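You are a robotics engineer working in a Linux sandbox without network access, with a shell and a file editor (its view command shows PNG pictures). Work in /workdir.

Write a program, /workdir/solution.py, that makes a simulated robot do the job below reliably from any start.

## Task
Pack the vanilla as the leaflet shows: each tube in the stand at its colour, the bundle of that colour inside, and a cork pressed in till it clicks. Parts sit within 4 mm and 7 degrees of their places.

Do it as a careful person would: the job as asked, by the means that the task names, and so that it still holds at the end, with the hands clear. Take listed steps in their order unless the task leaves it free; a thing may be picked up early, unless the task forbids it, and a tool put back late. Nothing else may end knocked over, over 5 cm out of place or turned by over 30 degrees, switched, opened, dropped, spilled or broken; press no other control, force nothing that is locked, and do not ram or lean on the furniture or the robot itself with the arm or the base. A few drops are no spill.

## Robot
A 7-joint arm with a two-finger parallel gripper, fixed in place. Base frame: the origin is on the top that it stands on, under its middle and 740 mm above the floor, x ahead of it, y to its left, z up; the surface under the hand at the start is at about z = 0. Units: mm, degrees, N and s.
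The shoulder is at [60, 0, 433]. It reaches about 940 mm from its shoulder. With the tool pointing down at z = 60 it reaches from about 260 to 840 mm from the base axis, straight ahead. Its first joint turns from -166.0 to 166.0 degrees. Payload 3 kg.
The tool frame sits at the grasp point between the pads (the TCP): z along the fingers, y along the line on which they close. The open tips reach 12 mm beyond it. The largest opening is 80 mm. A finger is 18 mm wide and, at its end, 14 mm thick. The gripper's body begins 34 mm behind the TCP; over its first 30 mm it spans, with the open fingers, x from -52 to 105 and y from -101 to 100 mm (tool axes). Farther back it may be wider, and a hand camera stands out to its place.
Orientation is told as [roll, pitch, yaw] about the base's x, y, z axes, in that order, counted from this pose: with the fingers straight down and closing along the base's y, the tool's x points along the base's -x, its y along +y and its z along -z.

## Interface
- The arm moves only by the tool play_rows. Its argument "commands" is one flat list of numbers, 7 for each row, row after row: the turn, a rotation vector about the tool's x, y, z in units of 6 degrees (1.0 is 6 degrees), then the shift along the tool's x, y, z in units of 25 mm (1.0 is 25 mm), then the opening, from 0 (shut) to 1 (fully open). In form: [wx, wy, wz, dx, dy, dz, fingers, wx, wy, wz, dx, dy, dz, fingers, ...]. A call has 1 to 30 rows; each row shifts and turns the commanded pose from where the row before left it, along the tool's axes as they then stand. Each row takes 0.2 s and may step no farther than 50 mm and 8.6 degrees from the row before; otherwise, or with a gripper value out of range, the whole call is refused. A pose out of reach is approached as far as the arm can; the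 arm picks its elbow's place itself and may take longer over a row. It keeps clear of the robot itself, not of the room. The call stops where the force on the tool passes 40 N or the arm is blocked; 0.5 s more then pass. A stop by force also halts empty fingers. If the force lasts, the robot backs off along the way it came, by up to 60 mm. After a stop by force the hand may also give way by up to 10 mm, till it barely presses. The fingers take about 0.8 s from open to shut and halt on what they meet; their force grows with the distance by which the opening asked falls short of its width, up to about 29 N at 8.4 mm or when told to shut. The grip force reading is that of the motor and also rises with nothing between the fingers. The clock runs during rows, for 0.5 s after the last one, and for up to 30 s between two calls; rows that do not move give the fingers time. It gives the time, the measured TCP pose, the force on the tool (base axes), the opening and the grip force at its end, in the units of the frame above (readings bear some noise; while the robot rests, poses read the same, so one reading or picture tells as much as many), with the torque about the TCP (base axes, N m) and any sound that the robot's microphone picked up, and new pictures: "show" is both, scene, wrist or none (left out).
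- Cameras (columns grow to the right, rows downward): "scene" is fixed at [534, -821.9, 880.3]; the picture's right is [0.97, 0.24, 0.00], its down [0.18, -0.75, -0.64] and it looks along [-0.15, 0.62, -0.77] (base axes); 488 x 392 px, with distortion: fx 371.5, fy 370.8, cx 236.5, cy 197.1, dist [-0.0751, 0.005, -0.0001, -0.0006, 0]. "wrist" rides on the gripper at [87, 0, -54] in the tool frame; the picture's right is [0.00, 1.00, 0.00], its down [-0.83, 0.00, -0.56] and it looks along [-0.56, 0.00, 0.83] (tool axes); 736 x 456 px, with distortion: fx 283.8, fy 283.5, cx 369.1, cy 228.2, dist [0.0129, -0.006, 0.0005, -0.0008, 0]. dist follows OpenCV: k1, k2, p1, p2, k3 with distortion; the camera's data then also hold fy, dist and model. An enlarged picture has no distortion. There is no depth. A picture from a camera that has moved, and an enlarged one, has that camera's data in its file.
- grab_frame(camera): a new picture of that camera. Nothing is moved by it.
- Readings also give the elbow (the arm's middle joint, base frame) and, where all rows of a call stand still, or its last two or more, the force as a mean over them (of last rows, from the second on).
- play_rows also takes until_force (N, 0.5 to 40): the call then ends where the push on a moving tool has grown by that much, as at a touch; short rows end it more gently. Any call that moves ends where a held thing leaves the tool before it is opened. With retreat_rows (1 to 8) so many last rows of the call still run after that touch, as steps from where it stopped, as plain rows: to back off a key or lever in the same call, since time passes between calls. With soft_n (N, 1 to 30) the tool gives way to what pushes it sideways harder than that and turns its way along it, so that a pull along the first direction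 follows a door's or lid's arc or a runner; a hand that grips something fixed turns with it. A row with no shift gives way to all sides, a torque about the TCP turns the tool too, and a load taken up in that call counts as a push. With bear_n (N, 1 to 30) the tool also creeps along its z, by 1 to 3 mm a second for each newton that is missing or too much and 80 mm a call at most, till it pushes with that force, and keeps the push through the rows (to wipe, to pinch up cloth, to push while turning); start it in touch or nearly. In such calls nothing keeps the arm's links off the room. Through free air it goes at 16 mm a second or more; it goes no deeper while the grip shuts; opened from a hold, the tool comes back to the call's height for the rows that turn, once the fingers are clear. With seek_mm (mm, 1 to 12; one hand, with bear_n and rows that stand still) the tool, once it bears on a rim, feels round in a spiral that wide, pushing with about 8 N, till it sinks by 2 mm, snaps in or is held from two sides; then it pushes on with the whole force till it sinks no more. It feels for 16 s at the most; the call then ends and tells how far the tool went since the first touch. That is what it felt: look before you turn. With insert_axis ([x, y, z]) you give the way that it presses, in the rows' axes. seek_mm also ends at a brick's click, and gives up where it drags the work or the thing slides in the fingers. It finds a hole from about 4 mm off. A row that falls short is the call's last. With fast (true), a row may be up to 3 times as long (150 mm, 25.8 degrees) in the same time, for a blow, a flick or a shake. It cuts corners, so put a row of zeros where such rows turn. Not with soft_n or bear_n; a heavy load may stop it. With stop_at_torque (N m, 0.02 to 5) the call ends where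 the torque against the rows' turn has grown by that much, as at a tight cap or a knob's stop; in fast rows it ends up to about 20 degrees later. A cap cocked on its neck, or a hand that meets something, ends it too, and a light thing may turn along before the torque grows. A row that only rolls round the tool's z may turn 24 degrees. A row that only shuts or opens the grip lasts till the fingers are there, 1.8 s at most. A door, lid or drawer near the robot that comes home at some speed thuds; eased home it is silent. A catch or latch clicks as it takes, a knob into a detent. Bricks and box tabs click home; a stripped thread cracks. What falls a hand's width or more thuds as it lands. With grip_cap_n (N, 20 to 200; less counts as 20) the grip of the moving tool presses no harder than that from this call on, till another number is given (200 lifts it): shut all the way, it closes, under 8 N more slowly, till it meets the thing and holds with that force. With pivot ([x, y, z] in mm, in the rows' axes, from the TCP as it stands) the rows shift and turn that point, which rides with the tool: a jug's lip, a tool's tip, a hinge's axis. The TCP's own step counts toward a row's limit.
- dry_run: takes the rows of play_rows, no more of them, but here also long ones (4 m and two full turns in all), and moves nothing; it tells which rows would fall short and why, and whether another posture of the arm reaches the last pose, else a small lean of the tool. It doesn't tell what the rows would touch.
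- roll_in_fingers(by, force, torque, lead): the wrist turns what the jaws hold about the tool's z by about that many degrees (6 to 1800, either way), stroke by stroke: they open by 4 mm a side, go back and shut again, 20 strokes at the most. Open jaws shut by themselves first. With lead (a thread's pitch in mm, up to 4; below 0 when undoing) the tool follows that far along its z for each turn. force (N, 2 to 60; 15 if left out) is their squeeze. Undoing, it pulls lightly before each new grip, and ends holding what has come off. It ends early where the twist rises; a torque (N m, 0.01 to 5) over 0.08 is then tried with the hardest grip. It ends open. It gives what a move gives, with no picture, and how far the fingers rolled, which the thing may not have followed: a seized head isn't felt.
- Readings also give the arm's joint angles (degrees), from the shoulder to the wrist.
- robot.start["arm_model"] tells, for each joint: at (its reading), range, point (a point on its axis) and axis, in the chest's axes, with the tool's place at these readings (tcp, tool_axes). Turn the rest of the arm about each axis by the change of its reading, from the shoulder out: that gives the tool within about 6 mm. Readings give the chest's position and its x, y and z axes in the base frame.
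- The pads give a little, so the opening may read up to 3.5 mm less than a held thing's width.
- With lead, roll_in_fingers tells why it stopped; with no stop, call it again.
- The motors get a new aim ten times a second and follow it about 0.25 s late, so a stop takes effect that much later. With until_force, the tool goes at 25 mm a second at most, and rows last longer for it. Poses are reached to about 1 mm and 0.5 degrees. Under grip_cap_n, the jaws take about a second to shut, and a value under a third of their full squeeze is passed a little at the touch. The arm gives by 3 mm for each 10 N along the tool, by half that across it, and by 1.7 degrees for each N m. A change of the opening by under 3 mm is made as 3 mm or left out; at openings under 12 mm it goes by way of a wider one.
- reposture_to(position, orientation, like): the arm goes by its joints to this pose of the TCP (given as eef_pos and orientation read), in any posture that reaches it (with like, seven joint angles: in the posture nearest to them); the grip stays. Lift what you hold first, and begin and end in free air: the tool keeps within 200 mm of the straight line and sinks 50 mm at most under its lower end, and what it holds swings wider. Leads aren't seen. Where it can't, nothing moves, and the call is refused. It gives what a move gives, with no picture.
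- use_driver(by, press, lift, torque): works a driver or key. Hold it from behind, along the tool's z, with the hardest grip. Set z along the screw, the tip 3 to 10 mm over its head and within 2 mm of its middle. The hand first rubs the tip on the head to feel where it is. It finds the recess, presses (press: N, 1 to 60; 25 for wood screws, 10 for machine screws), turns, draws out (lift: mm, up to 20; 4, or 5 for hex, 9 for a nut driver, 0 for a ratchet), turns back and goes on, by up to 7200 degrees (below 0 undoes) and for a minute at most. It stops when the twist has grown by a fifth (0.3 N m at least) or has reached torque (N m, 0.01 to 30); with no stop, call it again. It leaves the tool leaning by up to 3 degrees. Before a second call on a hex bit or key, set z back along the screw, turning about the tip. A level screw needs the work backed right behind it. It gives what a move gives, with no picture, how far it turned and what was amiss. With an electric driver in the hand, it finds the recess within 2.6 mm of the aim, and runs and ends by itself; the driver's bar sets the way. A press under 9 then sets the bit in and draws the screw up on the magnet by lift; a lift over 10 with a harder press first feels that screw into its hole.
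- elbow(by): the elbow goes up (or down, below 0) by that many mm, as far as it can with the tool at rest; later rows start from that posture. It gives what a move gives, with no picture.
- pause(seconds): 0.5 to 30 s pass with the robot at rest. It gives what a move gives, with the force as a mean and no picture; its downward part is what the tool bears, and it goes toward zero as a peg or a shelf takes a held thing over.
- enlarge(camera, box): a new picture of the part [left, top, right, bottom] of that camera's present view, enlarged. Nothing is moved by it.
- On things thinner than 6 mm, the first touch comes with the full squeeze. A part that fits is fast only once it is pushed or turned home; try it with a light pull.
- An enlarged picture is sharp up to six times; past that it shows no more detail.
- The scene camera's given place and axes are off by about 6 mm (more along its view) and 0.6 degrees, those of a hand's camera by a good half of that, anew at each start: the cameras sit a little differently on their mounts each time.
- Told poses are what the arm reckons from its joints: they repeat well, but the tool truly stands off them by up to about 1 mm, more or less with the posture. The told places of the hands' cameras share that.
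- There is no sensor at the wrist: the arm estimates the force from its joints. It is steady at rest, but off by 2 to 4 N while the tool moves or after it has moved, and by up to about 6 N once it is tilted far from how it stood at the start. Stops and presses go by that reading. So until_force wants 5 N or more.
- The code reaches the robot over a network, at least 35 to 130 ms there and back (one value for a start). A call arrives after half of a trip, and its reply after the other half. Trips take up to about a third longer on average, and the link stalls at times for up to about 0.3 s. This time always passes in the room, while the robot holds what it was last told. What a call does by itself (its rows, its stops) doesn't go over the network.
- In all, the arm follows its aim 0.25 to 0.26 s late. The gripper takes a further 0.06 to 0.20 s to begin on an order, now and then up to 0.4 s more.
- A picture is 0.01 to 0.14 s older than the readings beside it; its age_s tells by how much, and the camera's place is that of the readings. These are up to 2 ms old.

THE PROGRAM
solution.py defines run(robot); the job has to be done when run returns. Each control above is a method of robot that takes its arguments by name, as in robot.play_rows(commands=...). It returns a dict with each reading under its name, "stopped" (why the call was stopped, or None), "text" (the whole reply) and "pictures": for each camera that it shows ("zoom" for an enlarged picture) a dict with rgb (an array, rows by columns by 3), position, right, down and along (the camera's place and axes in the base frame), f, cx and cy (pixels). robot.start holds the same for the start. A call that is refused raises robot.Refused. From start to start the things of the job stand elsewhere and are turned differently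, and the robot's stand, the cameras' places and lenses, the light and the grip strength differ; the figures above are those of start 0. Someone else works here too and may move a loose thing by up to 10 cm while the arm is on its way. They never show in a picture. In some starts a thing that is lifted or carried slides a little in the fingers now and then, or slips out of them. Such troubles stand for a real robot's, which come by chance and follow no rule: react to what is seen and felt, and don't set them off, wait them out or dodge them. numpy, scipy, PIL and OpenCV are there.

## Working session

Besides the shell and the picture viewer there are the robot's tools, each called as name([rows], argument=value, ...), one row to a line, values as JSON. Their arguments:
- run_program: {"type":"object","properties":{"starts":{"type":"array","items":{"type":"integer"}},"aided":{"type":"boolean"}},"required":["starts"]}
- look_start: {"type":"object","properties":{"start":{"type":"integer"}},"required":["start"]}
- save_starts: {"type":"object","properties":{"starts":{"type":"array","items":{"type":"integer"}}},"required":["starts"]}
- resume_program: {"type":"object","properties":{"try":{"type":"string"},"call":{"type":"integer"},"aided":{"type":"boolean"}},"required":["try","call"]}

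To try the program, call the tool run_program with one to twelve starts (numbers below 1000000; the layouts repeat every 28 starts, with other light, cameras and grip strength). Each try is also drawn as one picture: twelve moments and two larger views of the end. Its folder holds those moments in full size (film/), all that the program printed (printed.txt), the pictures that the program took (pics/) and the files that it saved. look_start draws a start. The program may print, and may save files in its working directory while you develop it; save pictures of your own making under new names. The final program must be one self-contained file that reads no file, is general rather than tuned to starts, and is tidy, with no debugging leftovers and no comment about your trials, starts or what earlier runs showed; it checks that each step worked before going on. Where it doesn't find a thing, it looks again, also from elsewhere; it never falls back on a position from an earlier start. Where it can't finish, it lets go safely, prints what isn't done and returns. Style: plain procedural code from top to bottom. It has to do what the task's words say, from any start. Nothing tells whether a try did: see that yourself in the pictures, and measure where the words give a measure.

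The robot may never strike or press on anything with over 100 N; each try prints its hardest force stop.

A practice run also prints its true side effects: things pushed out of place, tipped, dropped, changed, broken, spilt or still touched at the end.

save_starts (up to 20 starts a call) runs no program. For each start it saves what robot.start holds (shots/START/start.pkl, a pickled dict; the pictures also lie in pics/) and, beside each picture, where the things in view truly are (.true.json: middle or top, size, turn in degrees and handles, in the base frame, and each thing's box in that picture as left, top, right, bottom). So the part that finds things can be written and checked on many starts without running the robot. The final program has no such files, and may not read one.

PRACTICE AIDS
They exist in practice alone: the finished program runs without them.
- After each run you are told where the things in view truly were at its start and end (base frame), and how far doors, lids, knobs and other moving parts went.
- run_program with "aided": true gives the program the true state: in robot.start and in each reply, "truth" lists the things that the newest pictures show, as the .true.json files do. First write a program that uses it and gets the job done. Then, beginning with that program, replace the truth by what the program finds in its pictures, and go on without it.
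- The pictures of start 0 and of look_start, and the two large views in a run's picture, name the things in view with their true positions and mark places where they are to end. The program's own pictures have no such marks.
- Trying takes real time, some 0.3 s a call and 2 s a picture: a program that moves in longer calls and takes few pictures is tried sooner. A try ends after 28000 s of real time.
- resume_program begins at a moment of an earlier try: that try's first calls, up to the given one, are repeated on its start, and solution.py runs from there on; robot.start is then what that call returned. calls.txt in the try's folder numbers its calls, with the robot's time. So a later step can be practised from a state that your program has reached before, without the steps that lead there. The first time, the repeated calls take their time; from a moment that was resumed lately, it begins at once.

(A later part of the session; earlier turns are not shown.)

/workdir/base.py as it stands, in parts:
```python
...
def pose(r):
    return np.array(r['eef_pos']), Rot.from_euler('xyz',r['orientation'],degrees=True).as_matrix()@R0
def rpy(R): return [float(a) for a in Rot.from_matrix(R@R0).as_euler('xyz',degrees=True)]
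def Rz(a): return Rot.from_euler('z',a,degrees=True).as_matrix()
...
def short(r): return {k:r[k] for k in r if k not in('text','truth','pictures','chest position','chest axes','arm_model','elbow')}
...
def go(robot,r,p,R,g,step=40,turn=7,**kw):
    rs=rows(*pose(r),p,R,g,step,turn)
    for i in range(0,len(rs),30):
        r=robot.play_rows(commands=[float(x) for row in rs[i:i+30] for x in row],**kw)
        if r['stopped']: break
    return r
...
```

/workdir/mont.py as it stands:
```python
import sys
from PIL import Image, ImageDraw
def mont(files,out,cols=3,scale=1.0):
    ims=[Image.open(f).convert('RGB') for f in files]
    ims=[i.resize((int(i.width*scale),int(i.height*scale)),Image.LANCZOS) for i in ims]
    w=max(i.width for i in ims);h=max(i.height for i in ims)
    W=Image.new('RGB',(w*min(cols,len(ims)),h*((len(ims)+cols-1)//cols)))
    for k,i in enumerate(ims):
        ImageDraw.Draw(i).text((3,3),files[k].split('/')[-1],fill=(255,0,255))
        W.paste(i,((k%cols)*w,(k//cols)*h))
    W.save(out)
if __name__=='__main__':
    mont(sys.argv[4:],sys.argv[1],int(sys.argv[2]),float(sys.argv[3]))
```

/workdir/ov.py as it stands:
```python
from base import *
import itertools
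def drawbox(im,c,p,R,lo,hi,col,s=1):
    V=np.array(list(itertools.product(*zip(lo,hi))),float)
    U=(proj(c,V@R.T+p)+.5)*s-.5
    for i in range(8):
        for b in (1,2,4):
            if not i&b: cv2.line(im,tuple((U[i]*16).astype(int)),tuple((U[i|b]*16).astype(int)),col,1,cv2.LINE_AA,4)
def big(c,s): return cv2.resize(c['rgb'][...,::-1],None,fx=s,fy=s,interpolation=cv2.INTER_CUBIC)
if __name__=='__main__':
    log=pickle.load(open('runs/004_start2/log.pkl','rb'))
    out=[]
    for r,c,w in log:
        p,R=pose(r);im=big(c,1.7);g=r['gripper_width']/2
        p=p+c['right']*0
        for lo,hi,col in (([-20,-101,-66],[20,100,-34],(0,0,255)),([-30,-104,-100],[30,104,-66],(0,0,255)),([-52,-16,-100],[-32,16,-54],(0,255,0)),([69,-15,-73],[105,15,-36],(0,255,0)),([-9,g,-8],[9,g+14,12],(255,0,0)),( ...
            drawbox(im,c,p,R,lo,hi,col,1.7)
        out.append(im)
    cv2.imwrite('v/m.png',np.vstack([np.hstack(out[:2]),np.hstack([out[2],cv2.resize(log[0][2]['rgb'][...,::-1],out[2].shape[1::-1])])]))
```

View /workdir/v/m.png

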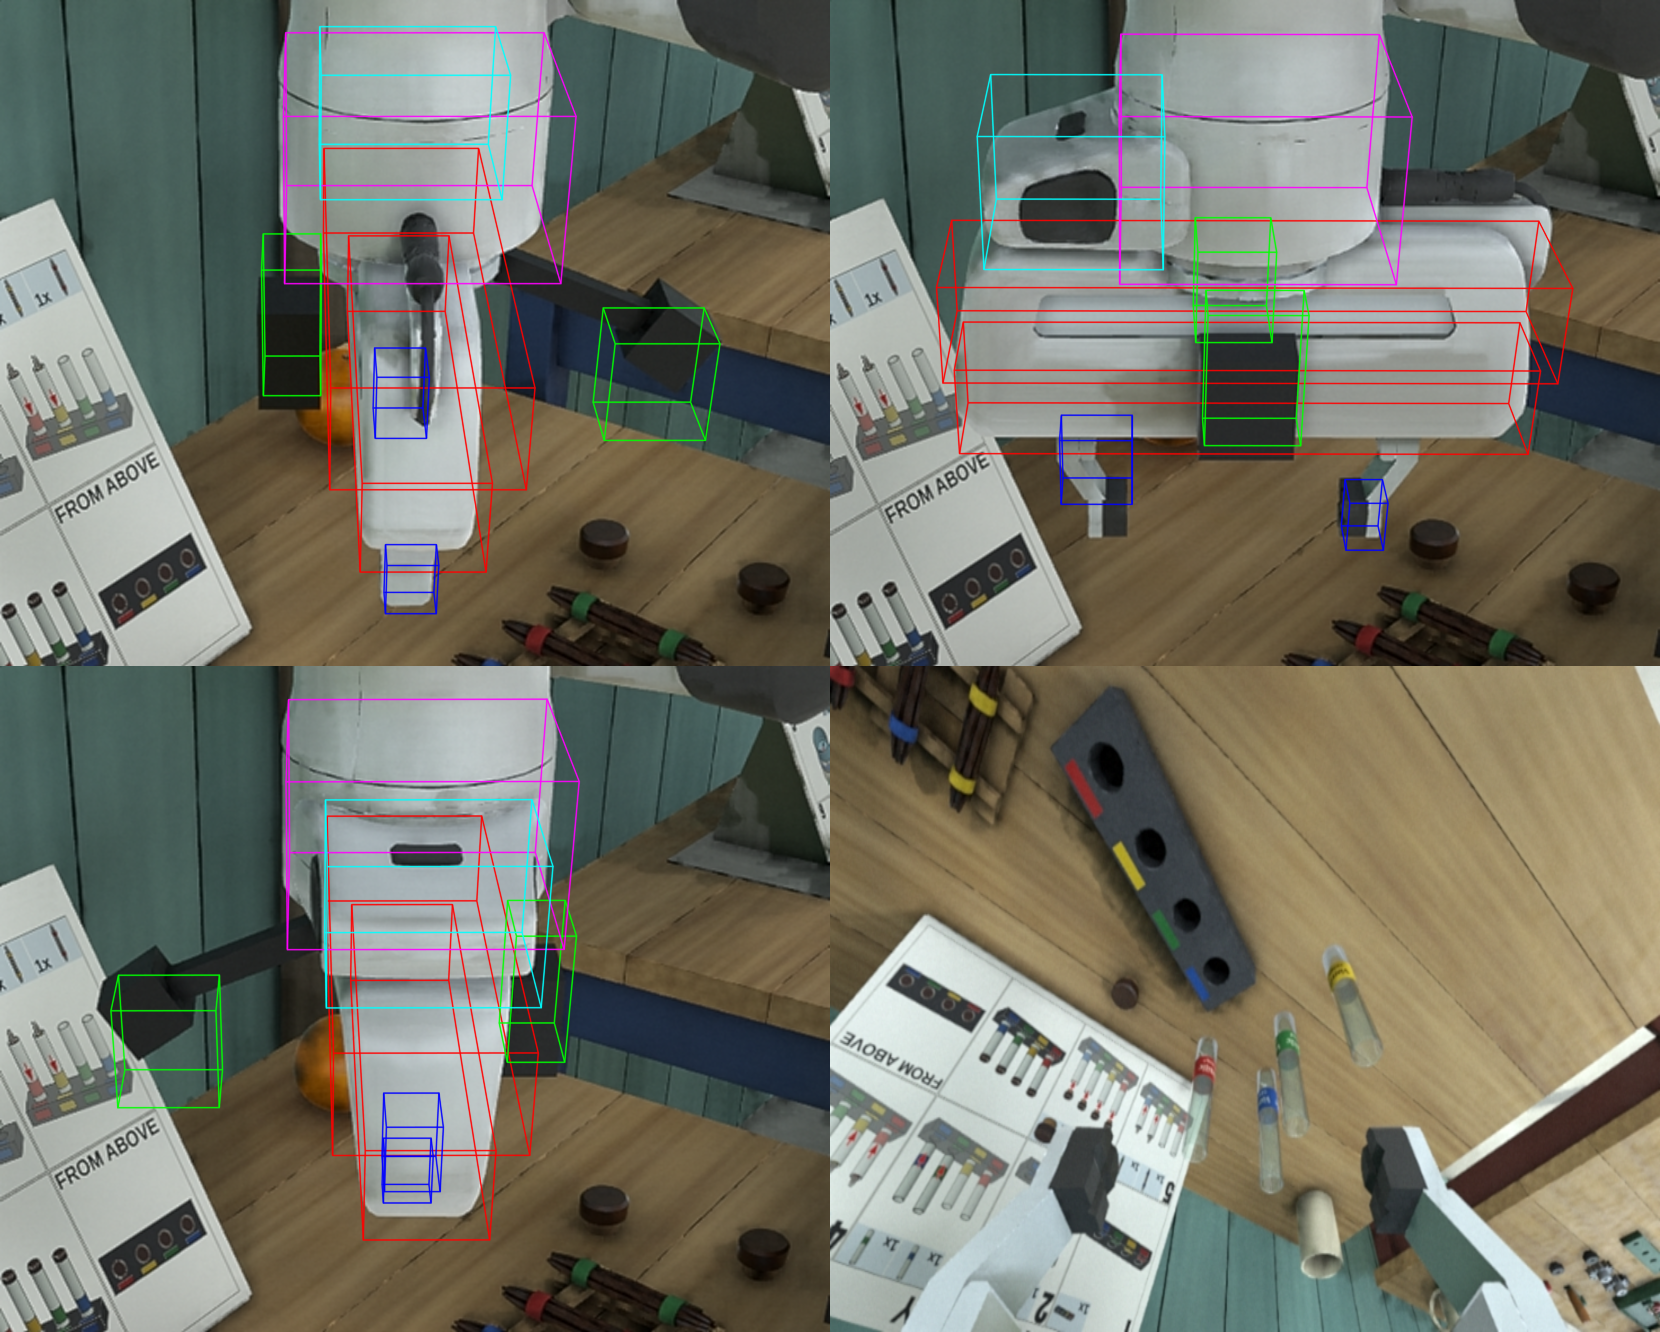

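```bash
cd /workdir; cat >> base.py <<'EOF'
def ray(c,uv):
    uv=np.atleast_2d(np.array(uv,float))
    K=np.array([[c['f'],0,c['cx']],[0,c.get('fy',c['f']),c['cy']],[0,0,1]])
    n=cv2.undistortPoints(uv[:,None],K,np.array(c.get('dist',np.zeros(5)),float))[:,0]
    return n[:,:1]*c['right']+n[:,1:]*c['down']+c['along']
def hit(c,uv,z):
    d=ray(c,uv);return c['position']+d*((z-c['position'][2])/d[:,2])[:,None]
EOF
python3 - <<'EOF'
from base import *
def S(s): return pickle.load(open(f'shots/{s}/start.pkl','rb'))['pictures']['scene']
def px(s,x,y): 
    k=s%6; return [(x-(k%3)*640)/1.3,(y-(k//3)*520)/1.3]
for s,pts in ((0,[(86,191),(223,209),(263,127)]),(1,[(717,289),(857,233),(643,236)]),(21,[(79,747),(245,724),(227,661),(81,670)]),(24,[(407,265),(375,179),(554,251)]),(22,[(1151,721),(1045,616),(1213,587)]),(10,[(748,700),(852,737),(909,662),(810,646)]),(18,[(292,334),(138,284),(12,433)])):
    for z in (100,):
        print(s,np.round(hit(S(s),[px(s,*p) for p in pts],z)).tolist())
for s,p in ((1,(668,226)),(21,(203,660)),(24,(535,247)),(18,(42,428)),(12,(63,184)),(14,(1345,137))):
    print('post',s,np.round(hit(S(s),[px(s,*p)],105)))
EOF
python3 - <<'EOF'
import sys; sys.path.insert(0,'/workdir')
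from ov import *
import json
out=[]
for s in (0,21,24,22,10,25):
    c=pickle.load(open(f'shots/{s}/start.pkl','rb'))['pictures']['scene'];im=big(c,1.3)
    t=json.load(open(f'shots/{s}/pics/000_scene.true.json'))['things']+json.load(open(f'shots/{s}/pics/000_wrist.true.json'))['things']
    drawbox(im,c,np.zeros(3),np.eye(3),[-170,-150,75],[170,150,100],(0,0,255),1.3)
    for x in t:
        if x['tilt']==0 and 'cork' not in x['name'] and 'tube' not in x['name']:
            h=np.array(x['size'])/2; drawbox(im,c,np.array(x['centre']),Rz(x['yaw']),-h,h,(0,255,0),1.3)
            if 'lea' not in x['name'] and 'stand' not in x['name'] and 'rest' not in x['name']: print(x)
    out.append(im)
cv2.imwrite('v/m.png',np.vstack([np.hstack(out[:3]),np.hstack(out[3:])]))
EOF
```

```text
0 [[-189.0, -119.0, 100.0], [157.0, -100.0, 100.0], [152.0, 226.0, 100.0]]
1 [[-178.0, -99.0, 100.0], [150.0, -121.0, 100.0], [-212.0, 201.0, 100.0]]
21 [[141.0, -128.0, 100.0], [159.0, 209.0, 100.0], [-151.0, 227.0, 100.0], [-218.0, -137.0, 100.0]]
24 [[147.0, 194.0, 100.0], [147.0, -134.0, 100.0], [-198.0, 196.0, 100.0]]
22 [[146.0, 228.0, 100.0], [141.0, -121.0, 100.0], [-249.0, -99.0, 100.0]]
10 [[-232.0, -125.0, 100.0], [119.0, -115.0, 100.0], [121.0, 208.0, 100.0], [-205.0, 145.0, 100.0]]
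18 [[142.0, -128.0, 100.0], [150.0, 205.0, 100.0], [-184.0, 209.0, 100.0]]
post 1 [[-154.  194.  105.]]
post 21 [[-165.  168.  105.]]
post 24 [[-156.  182.  105.]]
post 18 [[-161.  166.  105.]]
post 12 [[-157.  156.  105.]]
post 14 [[-154.  163.  105.]]
{'name': 'mug', 'centre': [262.0, 573.0, 48.0], 'size': [116.0, 78.0, 95.0], 'yaw': 105.0, 'tilt': 0, 'foot_top_z': [0.0, 95.0], 'handles': [[248.0, 625.0, 56.0]], 'box': [257, 67, 276, 95]}
{'name': 'mug', 'centre': [262.0, 573.0, 48.0], 'size': [116.0, 78.0, 95.0], 'yaw': 105.0, 'tilt': 0, 'foot_top_z': [0.0, 95.0], 'handles': [[248.0, 625.0, 56.0]]}
```

View /workdir/v/m.png

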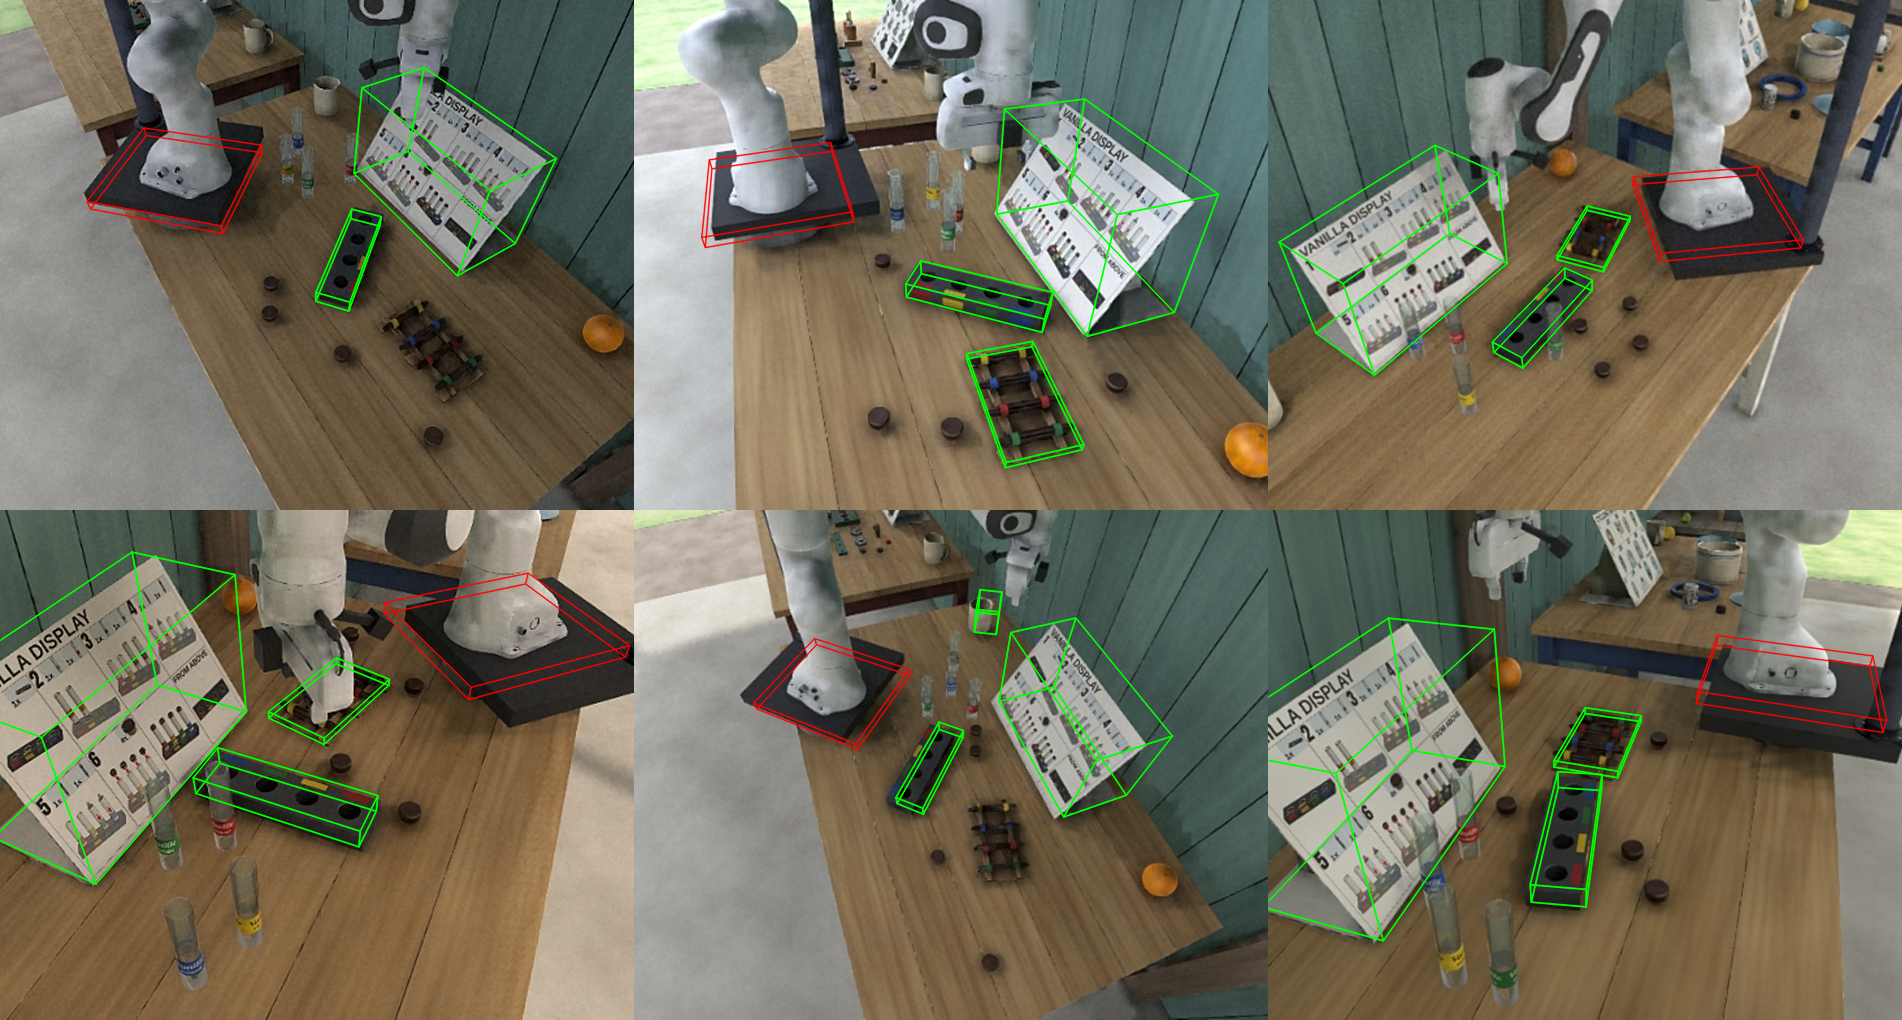

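```bash
cd /workdir; cat > kin.py <<'EOF'
SHOULDER = np.array([60.0, 0.0, 433.0])
UPPER, FORE, WRIST = np.array([82.5, 0, 316]), np.array([-82.5, 0, 384]), np.array([-88.0, 0, 207])
LIMITS = np.radians([[-164, 164], [-99, 99], [-164, 164], [6, 174], [-164, 164], [-33, 179], [-209, 119]])
def turn(axis, angle):
    angle = np.asarray(angle, float)
    i, j = (axis + 1) % 3, (axis + 2) % 3
    m = np.zeros(angle.shape + (3, 3))
    m[..., axis, axis] = 1
    m[..., i, i] = m[..., j, j] = np.cos(angle)
    m[..., j, i] = np.sin(angle)
    m[..., i, j] = -m[..., j, i]
    return m
def links(q):
    axes = [turn(2, q[..., 0])]
    for k in range(1, 7):
        axes.append(axes[-1] @ turn(2 - k % 2, q[..., k]))
    elbow = SHOULDER + axes[2] @ UPPER
    wrist = elbow + axes[3] @ FORE
    return axes, elbow, wrist, wrist + axes[5] @ WRIST
def postures(p, R, last):
    R6 = R @ turn(2, -last)
    reach = p - R6 @ WRIST - SHOULDER
    a, b = np.linalg.norm(UPPER), np.linalg.norm(FORE)
    with np.errstate(invalid="ignore", divide="ignore"):
        q4 = np.arccos(((reach ** 2).sum(-1) - a * a - b * b) / (2 * a * b)) + np.arctan2(82.5, 316) + np.arctan2(82.5, 384)
        v4 = FORE + turn(1, -q4) @ UPPER
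        v6 = np.einsum("...ji,...j->...i", R6, reach)
        q5 = np.arcsin(-v6[..., 1] / v4[..., 0])
    out = []
    for q5 in (q5, np.pi - q5):
        q6 = np.arctan2(np.cos(q5) * v4[..., 0], v4[..., 2]) - np.arctan2(v6[..., 0], v6[..., 2])
        R3 = R6 @ turn(1, -q6) @ turn(2, -q5) @ turn(1, -q4)
        for s in (1, -1):
            q1 = np.arctan2(s * R3[..., 1, 2], s * R3[..., 0, 2])
            q2 = s * np.arccos(np.clip(R3[..., 2, 2], -1, 1))
            q3 = np.arctan2(s * R3[..., 2, 1], -s * R3[..., 2, 0])
            out.append(np.stack(np.broadcast_arrays(q1, q2, q3, q4, q5, q6, last), -1))
    middle = LIMITS.mean(1)
    return (np.stack(out, -2) - middle + np.pi) % (2 * np.pi) - np.pi + middle
EOF
cat base.py kin.py > t.py; cat >> t.py <<'EOF'
np.set_printoptions(precision=2,suppress=True,linewidth=200)
for q,p in (([63.1, 46.3, 14.2, 132.2, -77.2, 10.2, 59.6],[58.5, 420.8, 12.5]),([26.3, 29.8, 56.4, 108.9, -29.3, 57.2, -120.3],[200.1, 600.1, 330.1])):
    q=np.radians(q);A,e,w,t=links(q);print(t,p,e,rpy(A[6]))
    print(np.degrees(postures(t,A[6],q[6])))
import json
for s in range(28):
    t=json.load(open(f'shots/{s}/pics/000_scene.true.json'))['things']+json.load(open(f'shots/{s}/pics/000_wrist.true.json'))['things']
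    f=lambda n:sorted({int(np.hypot(x['centre'][0]-60,x['centre'][1])) for x in t if n in x['name']})
    print(s,'tubes',f('tube'),'bund',f('bundle'),'corks',f('cork'),'stand',f('stand'))
EOF
python3 t.py
cat base.py kin.py > solution.py; cat >> solution.py <<'EOF'
def run(robot):
    r=robot.start;log=[(short(r),r['pictures']['scene'],r['truth'],'scene')]
    p,R=pose(r)
    r=go(robot,r,[p[0],p[1],450],R,1)
    for az in (-60,0,60):
        q=np.radians([az,-20,0,105,0,100,0]);A,e,w,t=links(q)
        try: r=robot.reposture_to(position=list(t),orientation=rpy(A[6]),like=list(np.degrees(q)))
        except robot.Refused as e: print('refused',e);continue
        print(np.round(t),r['clock'],r['eef_pos'],r['joint angles'])
        z=robot.grab_frame(camera='wrist');log.append((short(r),z['pictures']['wrist'],z['truth'],'wrist'))
        for box in ([0,0,368,228],[368,0,736,228],[0,228,368,456],[368,228,736,456]):
            z=robot.enlarge(camera='wrist',box=box);log.append((short(r),z['pictures']['zoom'],z['truth'],'wzoom'))
    print(z.keys())
    pickle.dump(log,open('log.pkl','wb'))
EOF
```

```text
[ 57.54 420.65  12.74] [58.5, 420.8, 12.5] [170.31 262.17 593.5 ] [0.2279398373932531, -0.1805339819191711, 90.3987565666623]
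[[  63.1    46.3    14.2   132.2   -77.2    10.2    59.6 ]
 [-116.9   -46.3  -165.8   132.2   -77.2    10.2    59.6 ]
 [  19.48   71.8    51.29  132.2  -102.8    49.18   59.6 ]
 [-160.52  -71.8  -128.71  132.2  -102.8    49.18   59.6 ]]
[199.74 600.35 330.1 ] [200.1, 600.1, 330.1] [205.86 148.74 684.52] [-0.10635214149321756, -0.12415656734276508, -143.9216734756925]
[[  26.3    29.8    56.4   108.9   -29.3    57.2  -120.3 ]
 [-153.7   -29.8  -123.6   108.9   -29.3    57.2  -120.3 ]
 [  53.72  136.52  157.19  108.9  -150.7   146.6  -120.3 ]
 [-126.28 -136.52  -22.81  108.9  -150.7   146.6  -120.3 ]]
0 tubes [217, 258, 300, 379] bund [589, 638, 688, 738] corks [328, 396, 556, 782] stand [410]
1 tubes [180, 209, 370, 417] bund [552, 604, 656, 708] corks [423, 459, 725, 811] stand [271]
2 tubes [781, 783, 809, 870] bund [292, 331, 373, 417] corks [195, 306, 361, 664] stand [589]
3 tubes [256, 325, 351, 382] bund [593, 629, 668, 707] corks [262, 496, 703, 784] stand [448]
4 tubes [293, 354, 443, 448] bund [565, 607, 651, 696] corks [523, 631, 731, 743] stand [338]
5 tubes [186, 300, 315, 389] bund [517, 567, 618, 669] corks [278, 445, 629, 738] stand [340]
6 tubes [280, 449] bund [609, 649, 691, 734] corks [536, 590, 617, 704] stand [433]
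7 tubes [280, 334, 392, 499] bund [655, 706, 758, 810] corks [287, 475, 567, 751] stand [414]
8 tubes [220, 269, 318, 324] bund [547, 598, 648, 698] corks [233, 505, 525, 672] stand [368]
9 tubes [203, 247, 302, 393] bund [614, 651, 691, 731] corks [299, 304, 444, 495] stand [350]
10 tubes [242, 324, 375, 378] bund [524, 561, 600, 641] corks [390, 404, 528, 785] stand [303]
11 tubes [698, 756, 773, 782] bund [360, 379, 404, 435] corks [179, 333, 500, 601] stand [506]
12 tubes [172, 218, 350, 402] bund [514, 566, 617, 669] corks [228, 363, 560, 714] stand [345]
13 tubes [295, 310, 425, 464] bund [486, 530, 577, 624] corks [512, 636, 736, 809] stand [334]
14 tubes [218, 262, 323, 414] bund [703, 740, 781, 821] corks [545, 547, 559, 690] stand [424]
15 tubes [634, 738, 822, 881] bund [284, 324, 367, 411] corks [294, 341, 530, 605] stand [600]
16 tubes [152, 221, 291, 350] bund [537, 587, 638, 689] corks [221, 483, 521, 741] stand [353]
17 tubes [208, 249, 267, 446] bund [589, 628, 669, 711] corks [486, 639, 701, 791] stand [393]
18 tubes [499, 533, 655, 690] bund [195, 197, 207, 231] corks [195, 209, 346, 398] stand [357]
19 tubes [764, 784, 785, 896] bund [393, 415, 443, 474] corks [234, 318, 326, 638] stand [557]
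20 tubes [240, 338, 371, 451] bund [642, 688, 734, 780] corks [476, 494, 616, 730] stand [350]
21 tubes [265, 361, 384, 398] bund [604, 646, 689, 734] corks [270, 571, 645, 783] stand [485]
22 tubes [598, 674, 687, 770] bund [221, 260, 302, 347] corks [135, 257, 372, 403] stand [485]
23 tubes [150, 213, 234, 299] bund [505, 553, 604, 654] corks [596, 628, 730, 757] stand [319]
24 tubes [498, 636, 706, 715] bund [215, 222, 240, 268] corks [293, 387, 411, 484] stand [441]
25 tubes [695, 786, 829, 847] bund [319, 346, 377, 413] corks [250, 537, 597, 598] stand [573]
26 tubes [304, 358, 376, 390] bund [627, 674, 721, 770] corks [482, 562, 602, 751] stand [413]
27 tubes [285, 330, 427, 462] bund [567, 608, 652, 696] corks [319, 560, 593, 788] stand [410]
```

run_program(starts=[5,19], aided=true)

```text
start 5: the program ran to its end; ended at 9 s after 19 calls; force stops 0; side effects: none; picture: runs/005_start5/film.png
truly, at the start (base frame, mm): vanilla stand middle [393.0, -69.0, 17.0], turned 127.0 degrees; red label tube middle [343.0, 140.0, 75.0], turned -164.0 degrees; red tied vanilla bundle middle [616.0, -271.0, 22.0], turned -36.0 degrees; yellow label tube middle [272.0, 213.0, 75.0], turned 153.0 degrees; yellow tied vanilla bundle middle [533.0, -209.0, 22.0], turned -36.0 degrees; green label tube middle [239.0, 51.0, 15.0], turned 102.0 degrees; green tied vanilla bundle middle [658.0, -301.0, 22.0], turned -36.0 degrees; blue label tube middle [313.0, 296.0, 75.0], turned 151.0 degrees; blue tied vanilla bundle middle [574.0, -240.0, 22.0], turned -36.0 degrees; cork stopper middle [680.0, -107.0, 13.0], turned 130.0 degrees; cork stopper middle [265.0, -189.0, 13.0], turned -163.0 degrees; cork stopper middle [655.0, -438.0, 13.0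], turned -125.0 degrees; cork stopper middle [386.0, -303.0, 13.0], turned -68.0 degrees; vanilla leaflet middle [568.0, 162.0, 133.0], turned -44.0 degrees; drying rest middle [595.0, -255.0, 7.0], turned -36.0 degrees
truly, at the end (base frame, mm): vanilla stand middle [393.0, -69.0, 17.0], turned 127.0 degrees; red label tube middle [343.0, 140.0, 75.0], turned -164.0 degrees; red tied vanilla bundle middle [616.0, -271.0, 22.0], turned -36.0 degrees; yellow label tube middle [272.0, 213.0, 75.0], turned 153.0 degrees; yellow tied vanilla bundle middle [533.0, -209.0, 22.0], turned -36.0 degrees; green label tube middle [239.0, 51.0, 15.0], turned 102.0 degrees; green tied vanilla bundle middle [658.0, -301.0, 22.0], turned -36.0 degrees; blue label tube middle [313.0, 296.0, 75.0], turned 151.0 degrees; blue tied vanilla bundle middle [574.0, -240.0, 22.0], turned -36.0 degrees; cork stopper middle [680.0, -107.0, 13.0], turned 130.0 degrees; cork stopper middle [265.0, -189.0, 13.0], turned -163.0 degrees; cork stopper middle [655.0, -438.0, 13.0], turned -125.0 degrees; cork stopper middle [386.0, -303.0, 13.0], turned -68.0 degrees
[ 267. -359.  660.] 3.5 [266.5, -359.5, 660.1] [-61.0, -19.8, 0.6, 104.8, 0.3, 100.2, -0.5]
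[474.   0. 660.] 6.3 [474.4, 0.2, 660.0] [0.1, -20.1, -0.1, 105.1, -0.1, 99.8, -0.2]
[267. 359. 660.] 9.1 [267.1, 359.4, 660.4] [60.5, -20.0, -0.4, 104.9, -0.2, 100.0, 0.3]
dict_keys(['stopped', 'text', '1.98 times; it has an f, cx and cy of its own', 'truth', 'pictures'])

start 19: the program ran to its end; ended at 13 s after 19 calls; force stops 0; side effects: none; picture: runs/005_start19/film.png
truly, at the start (base frame, mm): vanilla stand middle [575.0, 213.0, 17.0], turned -36.0 degrees; red label tube middle [817.0, 211.0, 75.0], turned -124.0 degrees; red tied vanilla bundle middle [463.0, -103.0, 22.0], turned -133.0 degrees; yellow label tube middle [692.0, 431.0, 75.0], turned -58.0 degrees; yellow tied vanilla bundle middle [534.0, -27.0, 22.0], turned -133.0 degrees; green label tube middle [761.0, 352.0, 75.0], turned -26.0 degrees; green tied vanilla bundle middle [428.0, -140.0, 22.0], turned -133.0 degrees; blue label tube middle [874.0, 375.0, 75.0], turned 155.0 degrees; blue tied vanilla bundle middle [499.0, -65.0, 22.0], turned -133.0 degrees; cork stopper middle [336.0, 159.0, 13.0], turned 108.0 degrees; cork stopper middle [697.0, 47.0, 13.0], turned -43.0 degrees; cork stopper middle [293.0, -28.0, 13.0], turned -38.0 degrees; cork stopper middle [251.0, 265.0, 13.0], turned -51.0 degrees
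truly, at the end (base frame, mm): vanilla stand middle [575.0, 213.0, 17.0], turned -36.0 degrees; red label tube middle [817.0, 211.0, 75.0], turned -124.0 degrees; red tied vanilla bundle middle [463.0, -103.0, 22.0], turned -133.0 degrees; yellow label tube middle [692.0, 431.0, 75.0], turned -58.0 degrees; yellow tied vanilla bundle middle [534.0, -27.0, 22.0], turned -133.0 degrees; green label tube middle [761.0, 352.0, 75.0], turned -26.0 degrees; green tied vanilla bundle middle [428.0, -140.0, 22.0], turned -133.0 degrees; blue label tube middle [874.0, 375.0, 75.0], turned 155.0 degrees; blue tied vanilla bundle middle [499.0, -65.0, 22.0], turned -133.0 degrees; cork stopper middle [336.0, 159.0, 13.0], turned 108.0 degrees; cork stopper middle [697.0, 47.0, 13.0], turned -43.0 degrees; cork stopper middle [293.0, -28.0, 13.0], turned -38.0 degrees; cork stopper middle [251.0, 265.0, 13.0], turned -51.0 degrees
[ 267. -359.  660.] 6.1 [267.1, -359.0, 660.1] [-59.5, -20.0, -0.4, 105.0, -0.1, 100.0, 0.0]
[474.   0. 660.] 9.4 [474.9, 0.6, 659.7] [0.1, -19.9, 0.0, 105.0, -0.1, 100.0, 0.1]
[267. 359. 660.] 12.7 [266.5, 358.8, 659.9] [61.0, -19.9, -0.6, 104.9, -0.5, 100.2, 0.4]
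dict_keys(['stopped', 'text', '1.98 times; it has an f, cx and cy of its own', 'truth', 'pictures'])
```

```bash
cd /workdir; ls runs; python3 mont.py v/m.png 3 0.9 runs/005_start5/pics/0{02,07,12}_wrist.png runs/006_start19/pics/0{02,07,12}_wrist.png;  ls runs/005_start5/pics
```

```text
003_start2
004_start2
005_start19
005_start5
000_scene.json
000_scene.png
000_wrist.json
000_wrist.png
003_wrist.json
003_wrist.png
004_zoom.json
004_zoom.png
005_zoom.json
005_zoom.png
006_zoom.json
006_zoom.png
007_zoom.json
007_zoom.png
010_wrist.json
010_wrist.png
011_zoom.json
011_zoom.png
012_zoom.json
012_zoom.png
013_zoom.json
013_zoom.png
014_zoom.json
014_zoom.png
016_wrist.json
016_wrist.png
017_zoom.json
017_zoom.png
018_zoom.json
018_zoom.png
019_zoom.json
019_zoom.png
020_zoom.json
020_zoom.pngTraceback (most recent call last):
  File "/workdir/mont.py", line 13, in <module>
    mont(sys.argv[4:],sys.argv[1],int(sys.argv[2]),float(sys.argv[3]))
    ~~~~^^^^^^^^^^^^^^^^^^^^^^^^^^^^^^^^^^^^^^^^^^^^^^^^^^^^^^^^^^^^^^
  File "/workdir/mont.py", line 4, in mont
    ims=[Image.open(f).convert('RGB') for f in files]
         ~~~~~~~~~~^^^
    fp = builtins.open(filename, "rb")
FileNotFoundError: [Errno 2] No such file or directory: 'runs/005_start5/pics/002_wrist.png'
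```

```bash
cd /workdir; python3 mont.py v/m.png 3 0.9 runs/005_start5/pics/0{03,10,16}_wrist.png runs/005_start19/pics/0{03,10,16}_wrist.png runs/005_start5/pics/0{11,12}_zoom.png runs/005_start19/pics/012_zoom.png
```

```text
Traceback (most recent call last):
  File "/workdir/mont.py", line 13, in <module>
    mont(sys.argv[4:],sys.argv[1],int(sys.argv[2]),float(sys.argv[3]))
    ~~~~^^^^^^^^^^^^^^^^^^^^^^^^^^^^^^^^^^^^^^^^^^^^^^^^^^^^^^^^^^^^^^
  File "/workdir/mont.py", line 4, in mont
    ims=[Image.open(f).convert('RGB') for f in files]
         ~~~~~~~~~~^^^
FileNotFoundError: [Errno 2] No such file or directory: 'runs/005_start19/pics/003_wrist.png'
```

View /workdir/v/m.png

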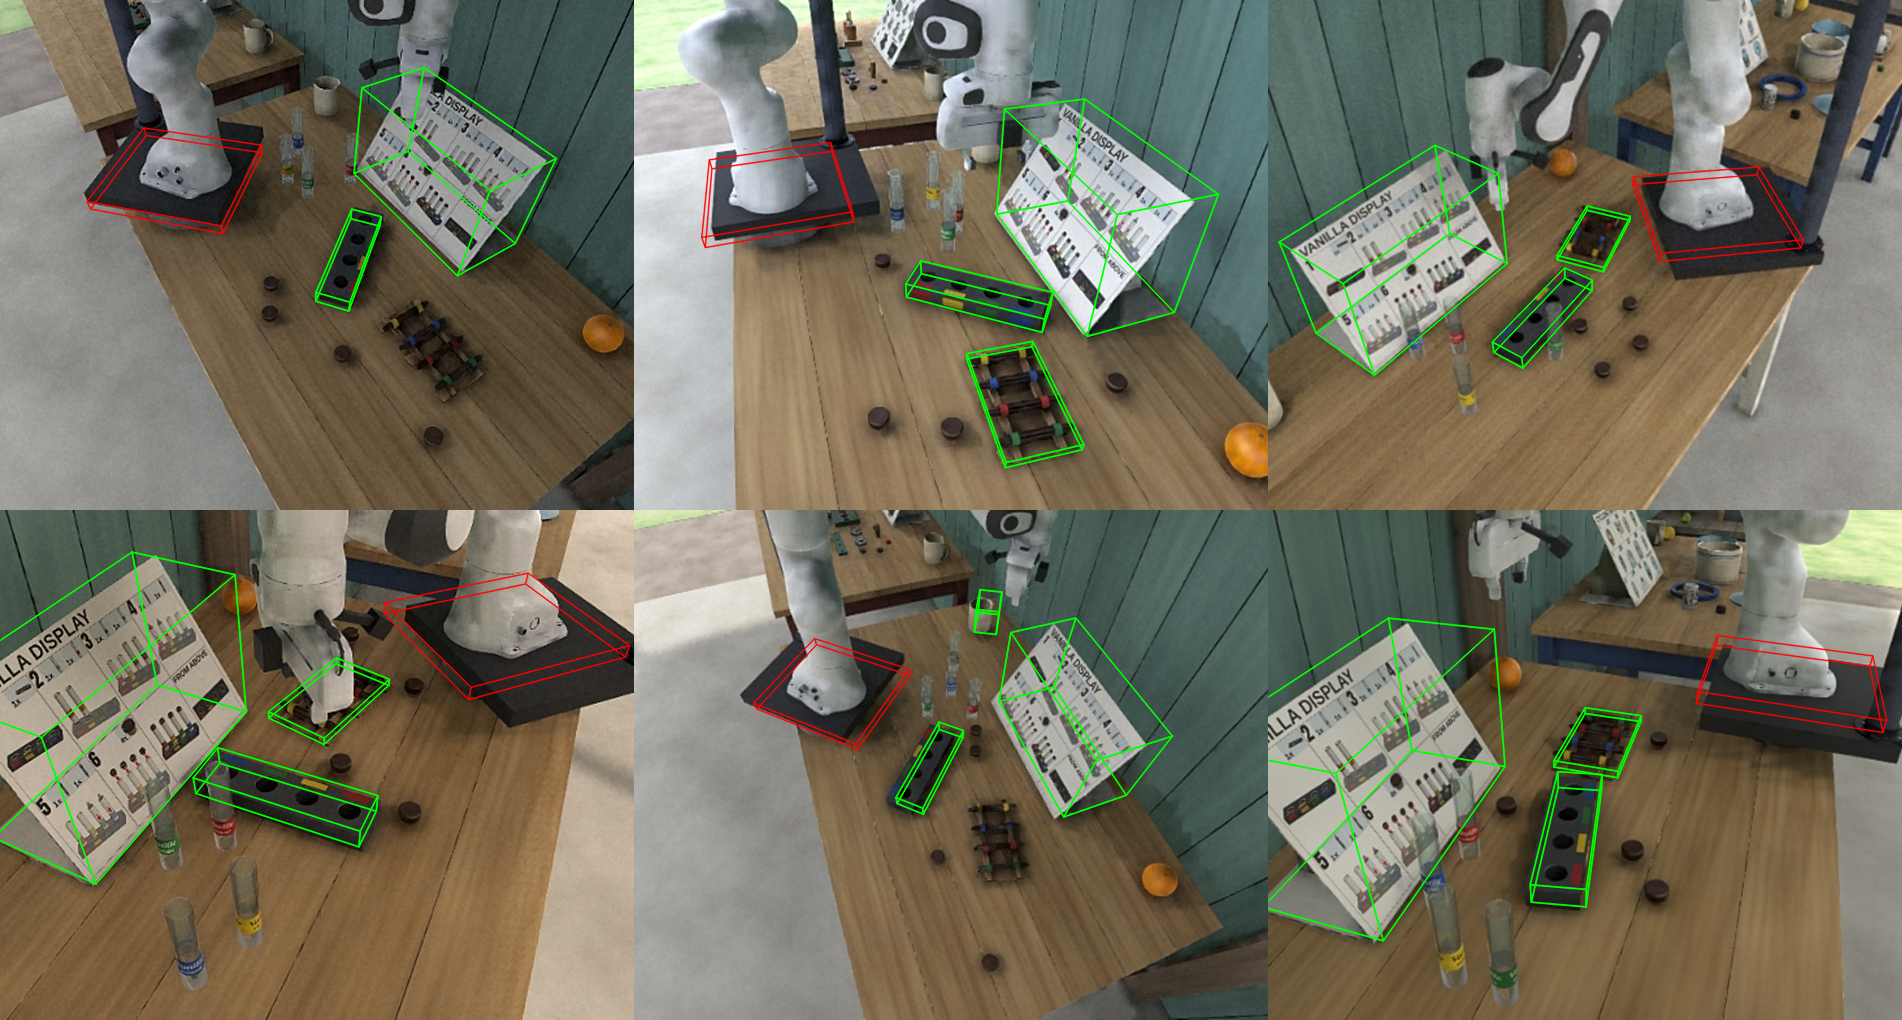

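```bash
cd /workdir; python3 mont.py v/m.png 3 0.85 $(ls runs/005_start5/pics/*_wrist.png | tail -3) $(ls runs/005_start19/pics/*_wrist.png | tail -3) runs/005_start5/pics/0{11,12,13}_zoom.png
```

```text
(no output)
```

View /workdir/v/m.png

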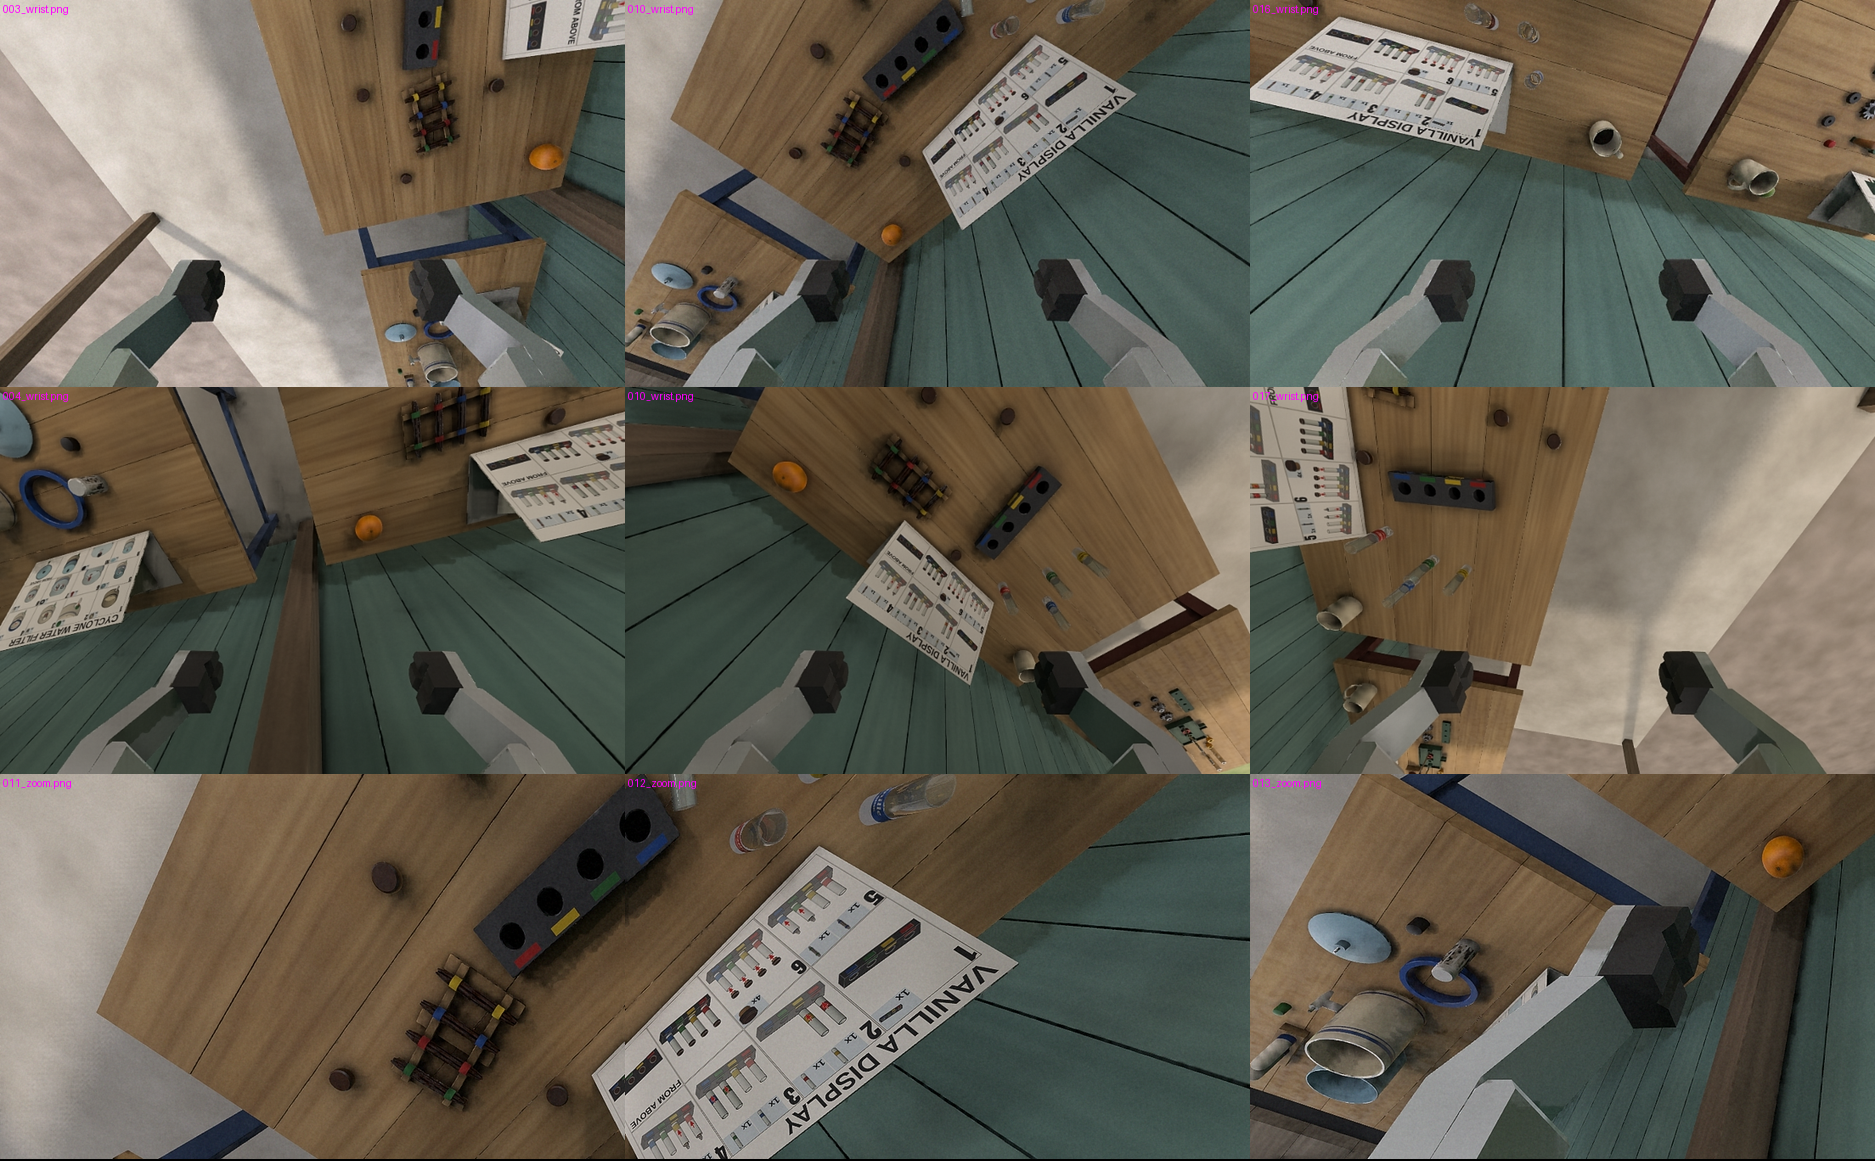

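```bash
cd /workdir; cat base.py kin.py > t.py; cat >> t.py <<'EOF'
np.set_printoptions(precision=1,suppress=True,linewidth=200)
def jac(q):
    A,e,w,t=links(q)
    pts=[SHOULDER]*3+[e,w,w,t]
    ax=[A[k][:,2-k%2] for k in range(7)]
    return np.array([[*np.cross(a,t-p)/1000,*a] for a,p in zip(ax,pts)]).T
def follow(q0,q1,n=200,W=np.ones(7)):
    q=np.radians(q0);A,e,w,t0=links(q);Ra=A[6];A,e,w,t1=links(np.radians(q1));wv=Rot.from_matrix(Ra.T@A[6]).as_rotvec()
    for s in np.linspace(0,1,n):
        A,e,w,t=links(q);err=np.r_[(t0+(t1-t0)*s-t)/1000,Rot.from_matrix(Ra@Rot.from_rotvec(wv*s).as_matrix()@A[6].T).as_rotvec()]
        q=q+W*(np.linalg.pinv(jac(q)*W)@err)
    print(np.degrees(q),np.array(q1))
follow([31.7,-18.2,60.5,150.2,23.8,41.8,-17.2],[61,43.4,16.3,134.6,-74.4,11.2,56.7])
follow([15.0, -4.6, 46.7, 130.4, 3.8, 52.6, -30.6],[31.7,-18.2,60.5,150.2,23.8,41.8,-17.2])
follow([26.3, 29.8, 56.4, 108.9, -29.3, 57.2, -120.3],[15.0, -4.6, 46.7, 130.4, 3.8, 52.6, -30.6])
follow([63.1, 46.3, 14.2, 132.2, -77.2, 10.2, 59.6],[52.0, 32.0, 26.6, 142.9, -61.0, 15.7, 45.2])
follow([69.6, -13.4, 40.2, 155.1, 14.4, 36.1, 97.3],[65.9, -2.9, 39.9, 142.7, 7.8, 57.3, 100.2])
EOF
python3 t.py
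```

```text
[ 62.9  43.   14.6 134.8 -72.8  10.   55.8] [ 61.   43.4  16.3 134.6 -74.4  11.2  56.7]
[ 32.6 -17.8  59.6 150.3  23.1  41.6 -16.7] [ 31.7 -18.2  60.5 150.2  23.8  41.8 -17.2]
[ 14.   -4.7  47.6 130.4   3.9  52.6 -30.7] [ 15.   -4.6  46.7 130.4   3.8  52.6 -30.6]
[ 51.8  32.1  26.8 142.9 -61.2  15.8  45.3] [ 52.   32.   26.6 142.9 -61.   15.7  45.2]
[ 66.3  -2.9  39.5 142.7   7.8  57.3 100.2] [ 65.9  -2.9  39.9 142.7   7.8  57.3 100.2]
```

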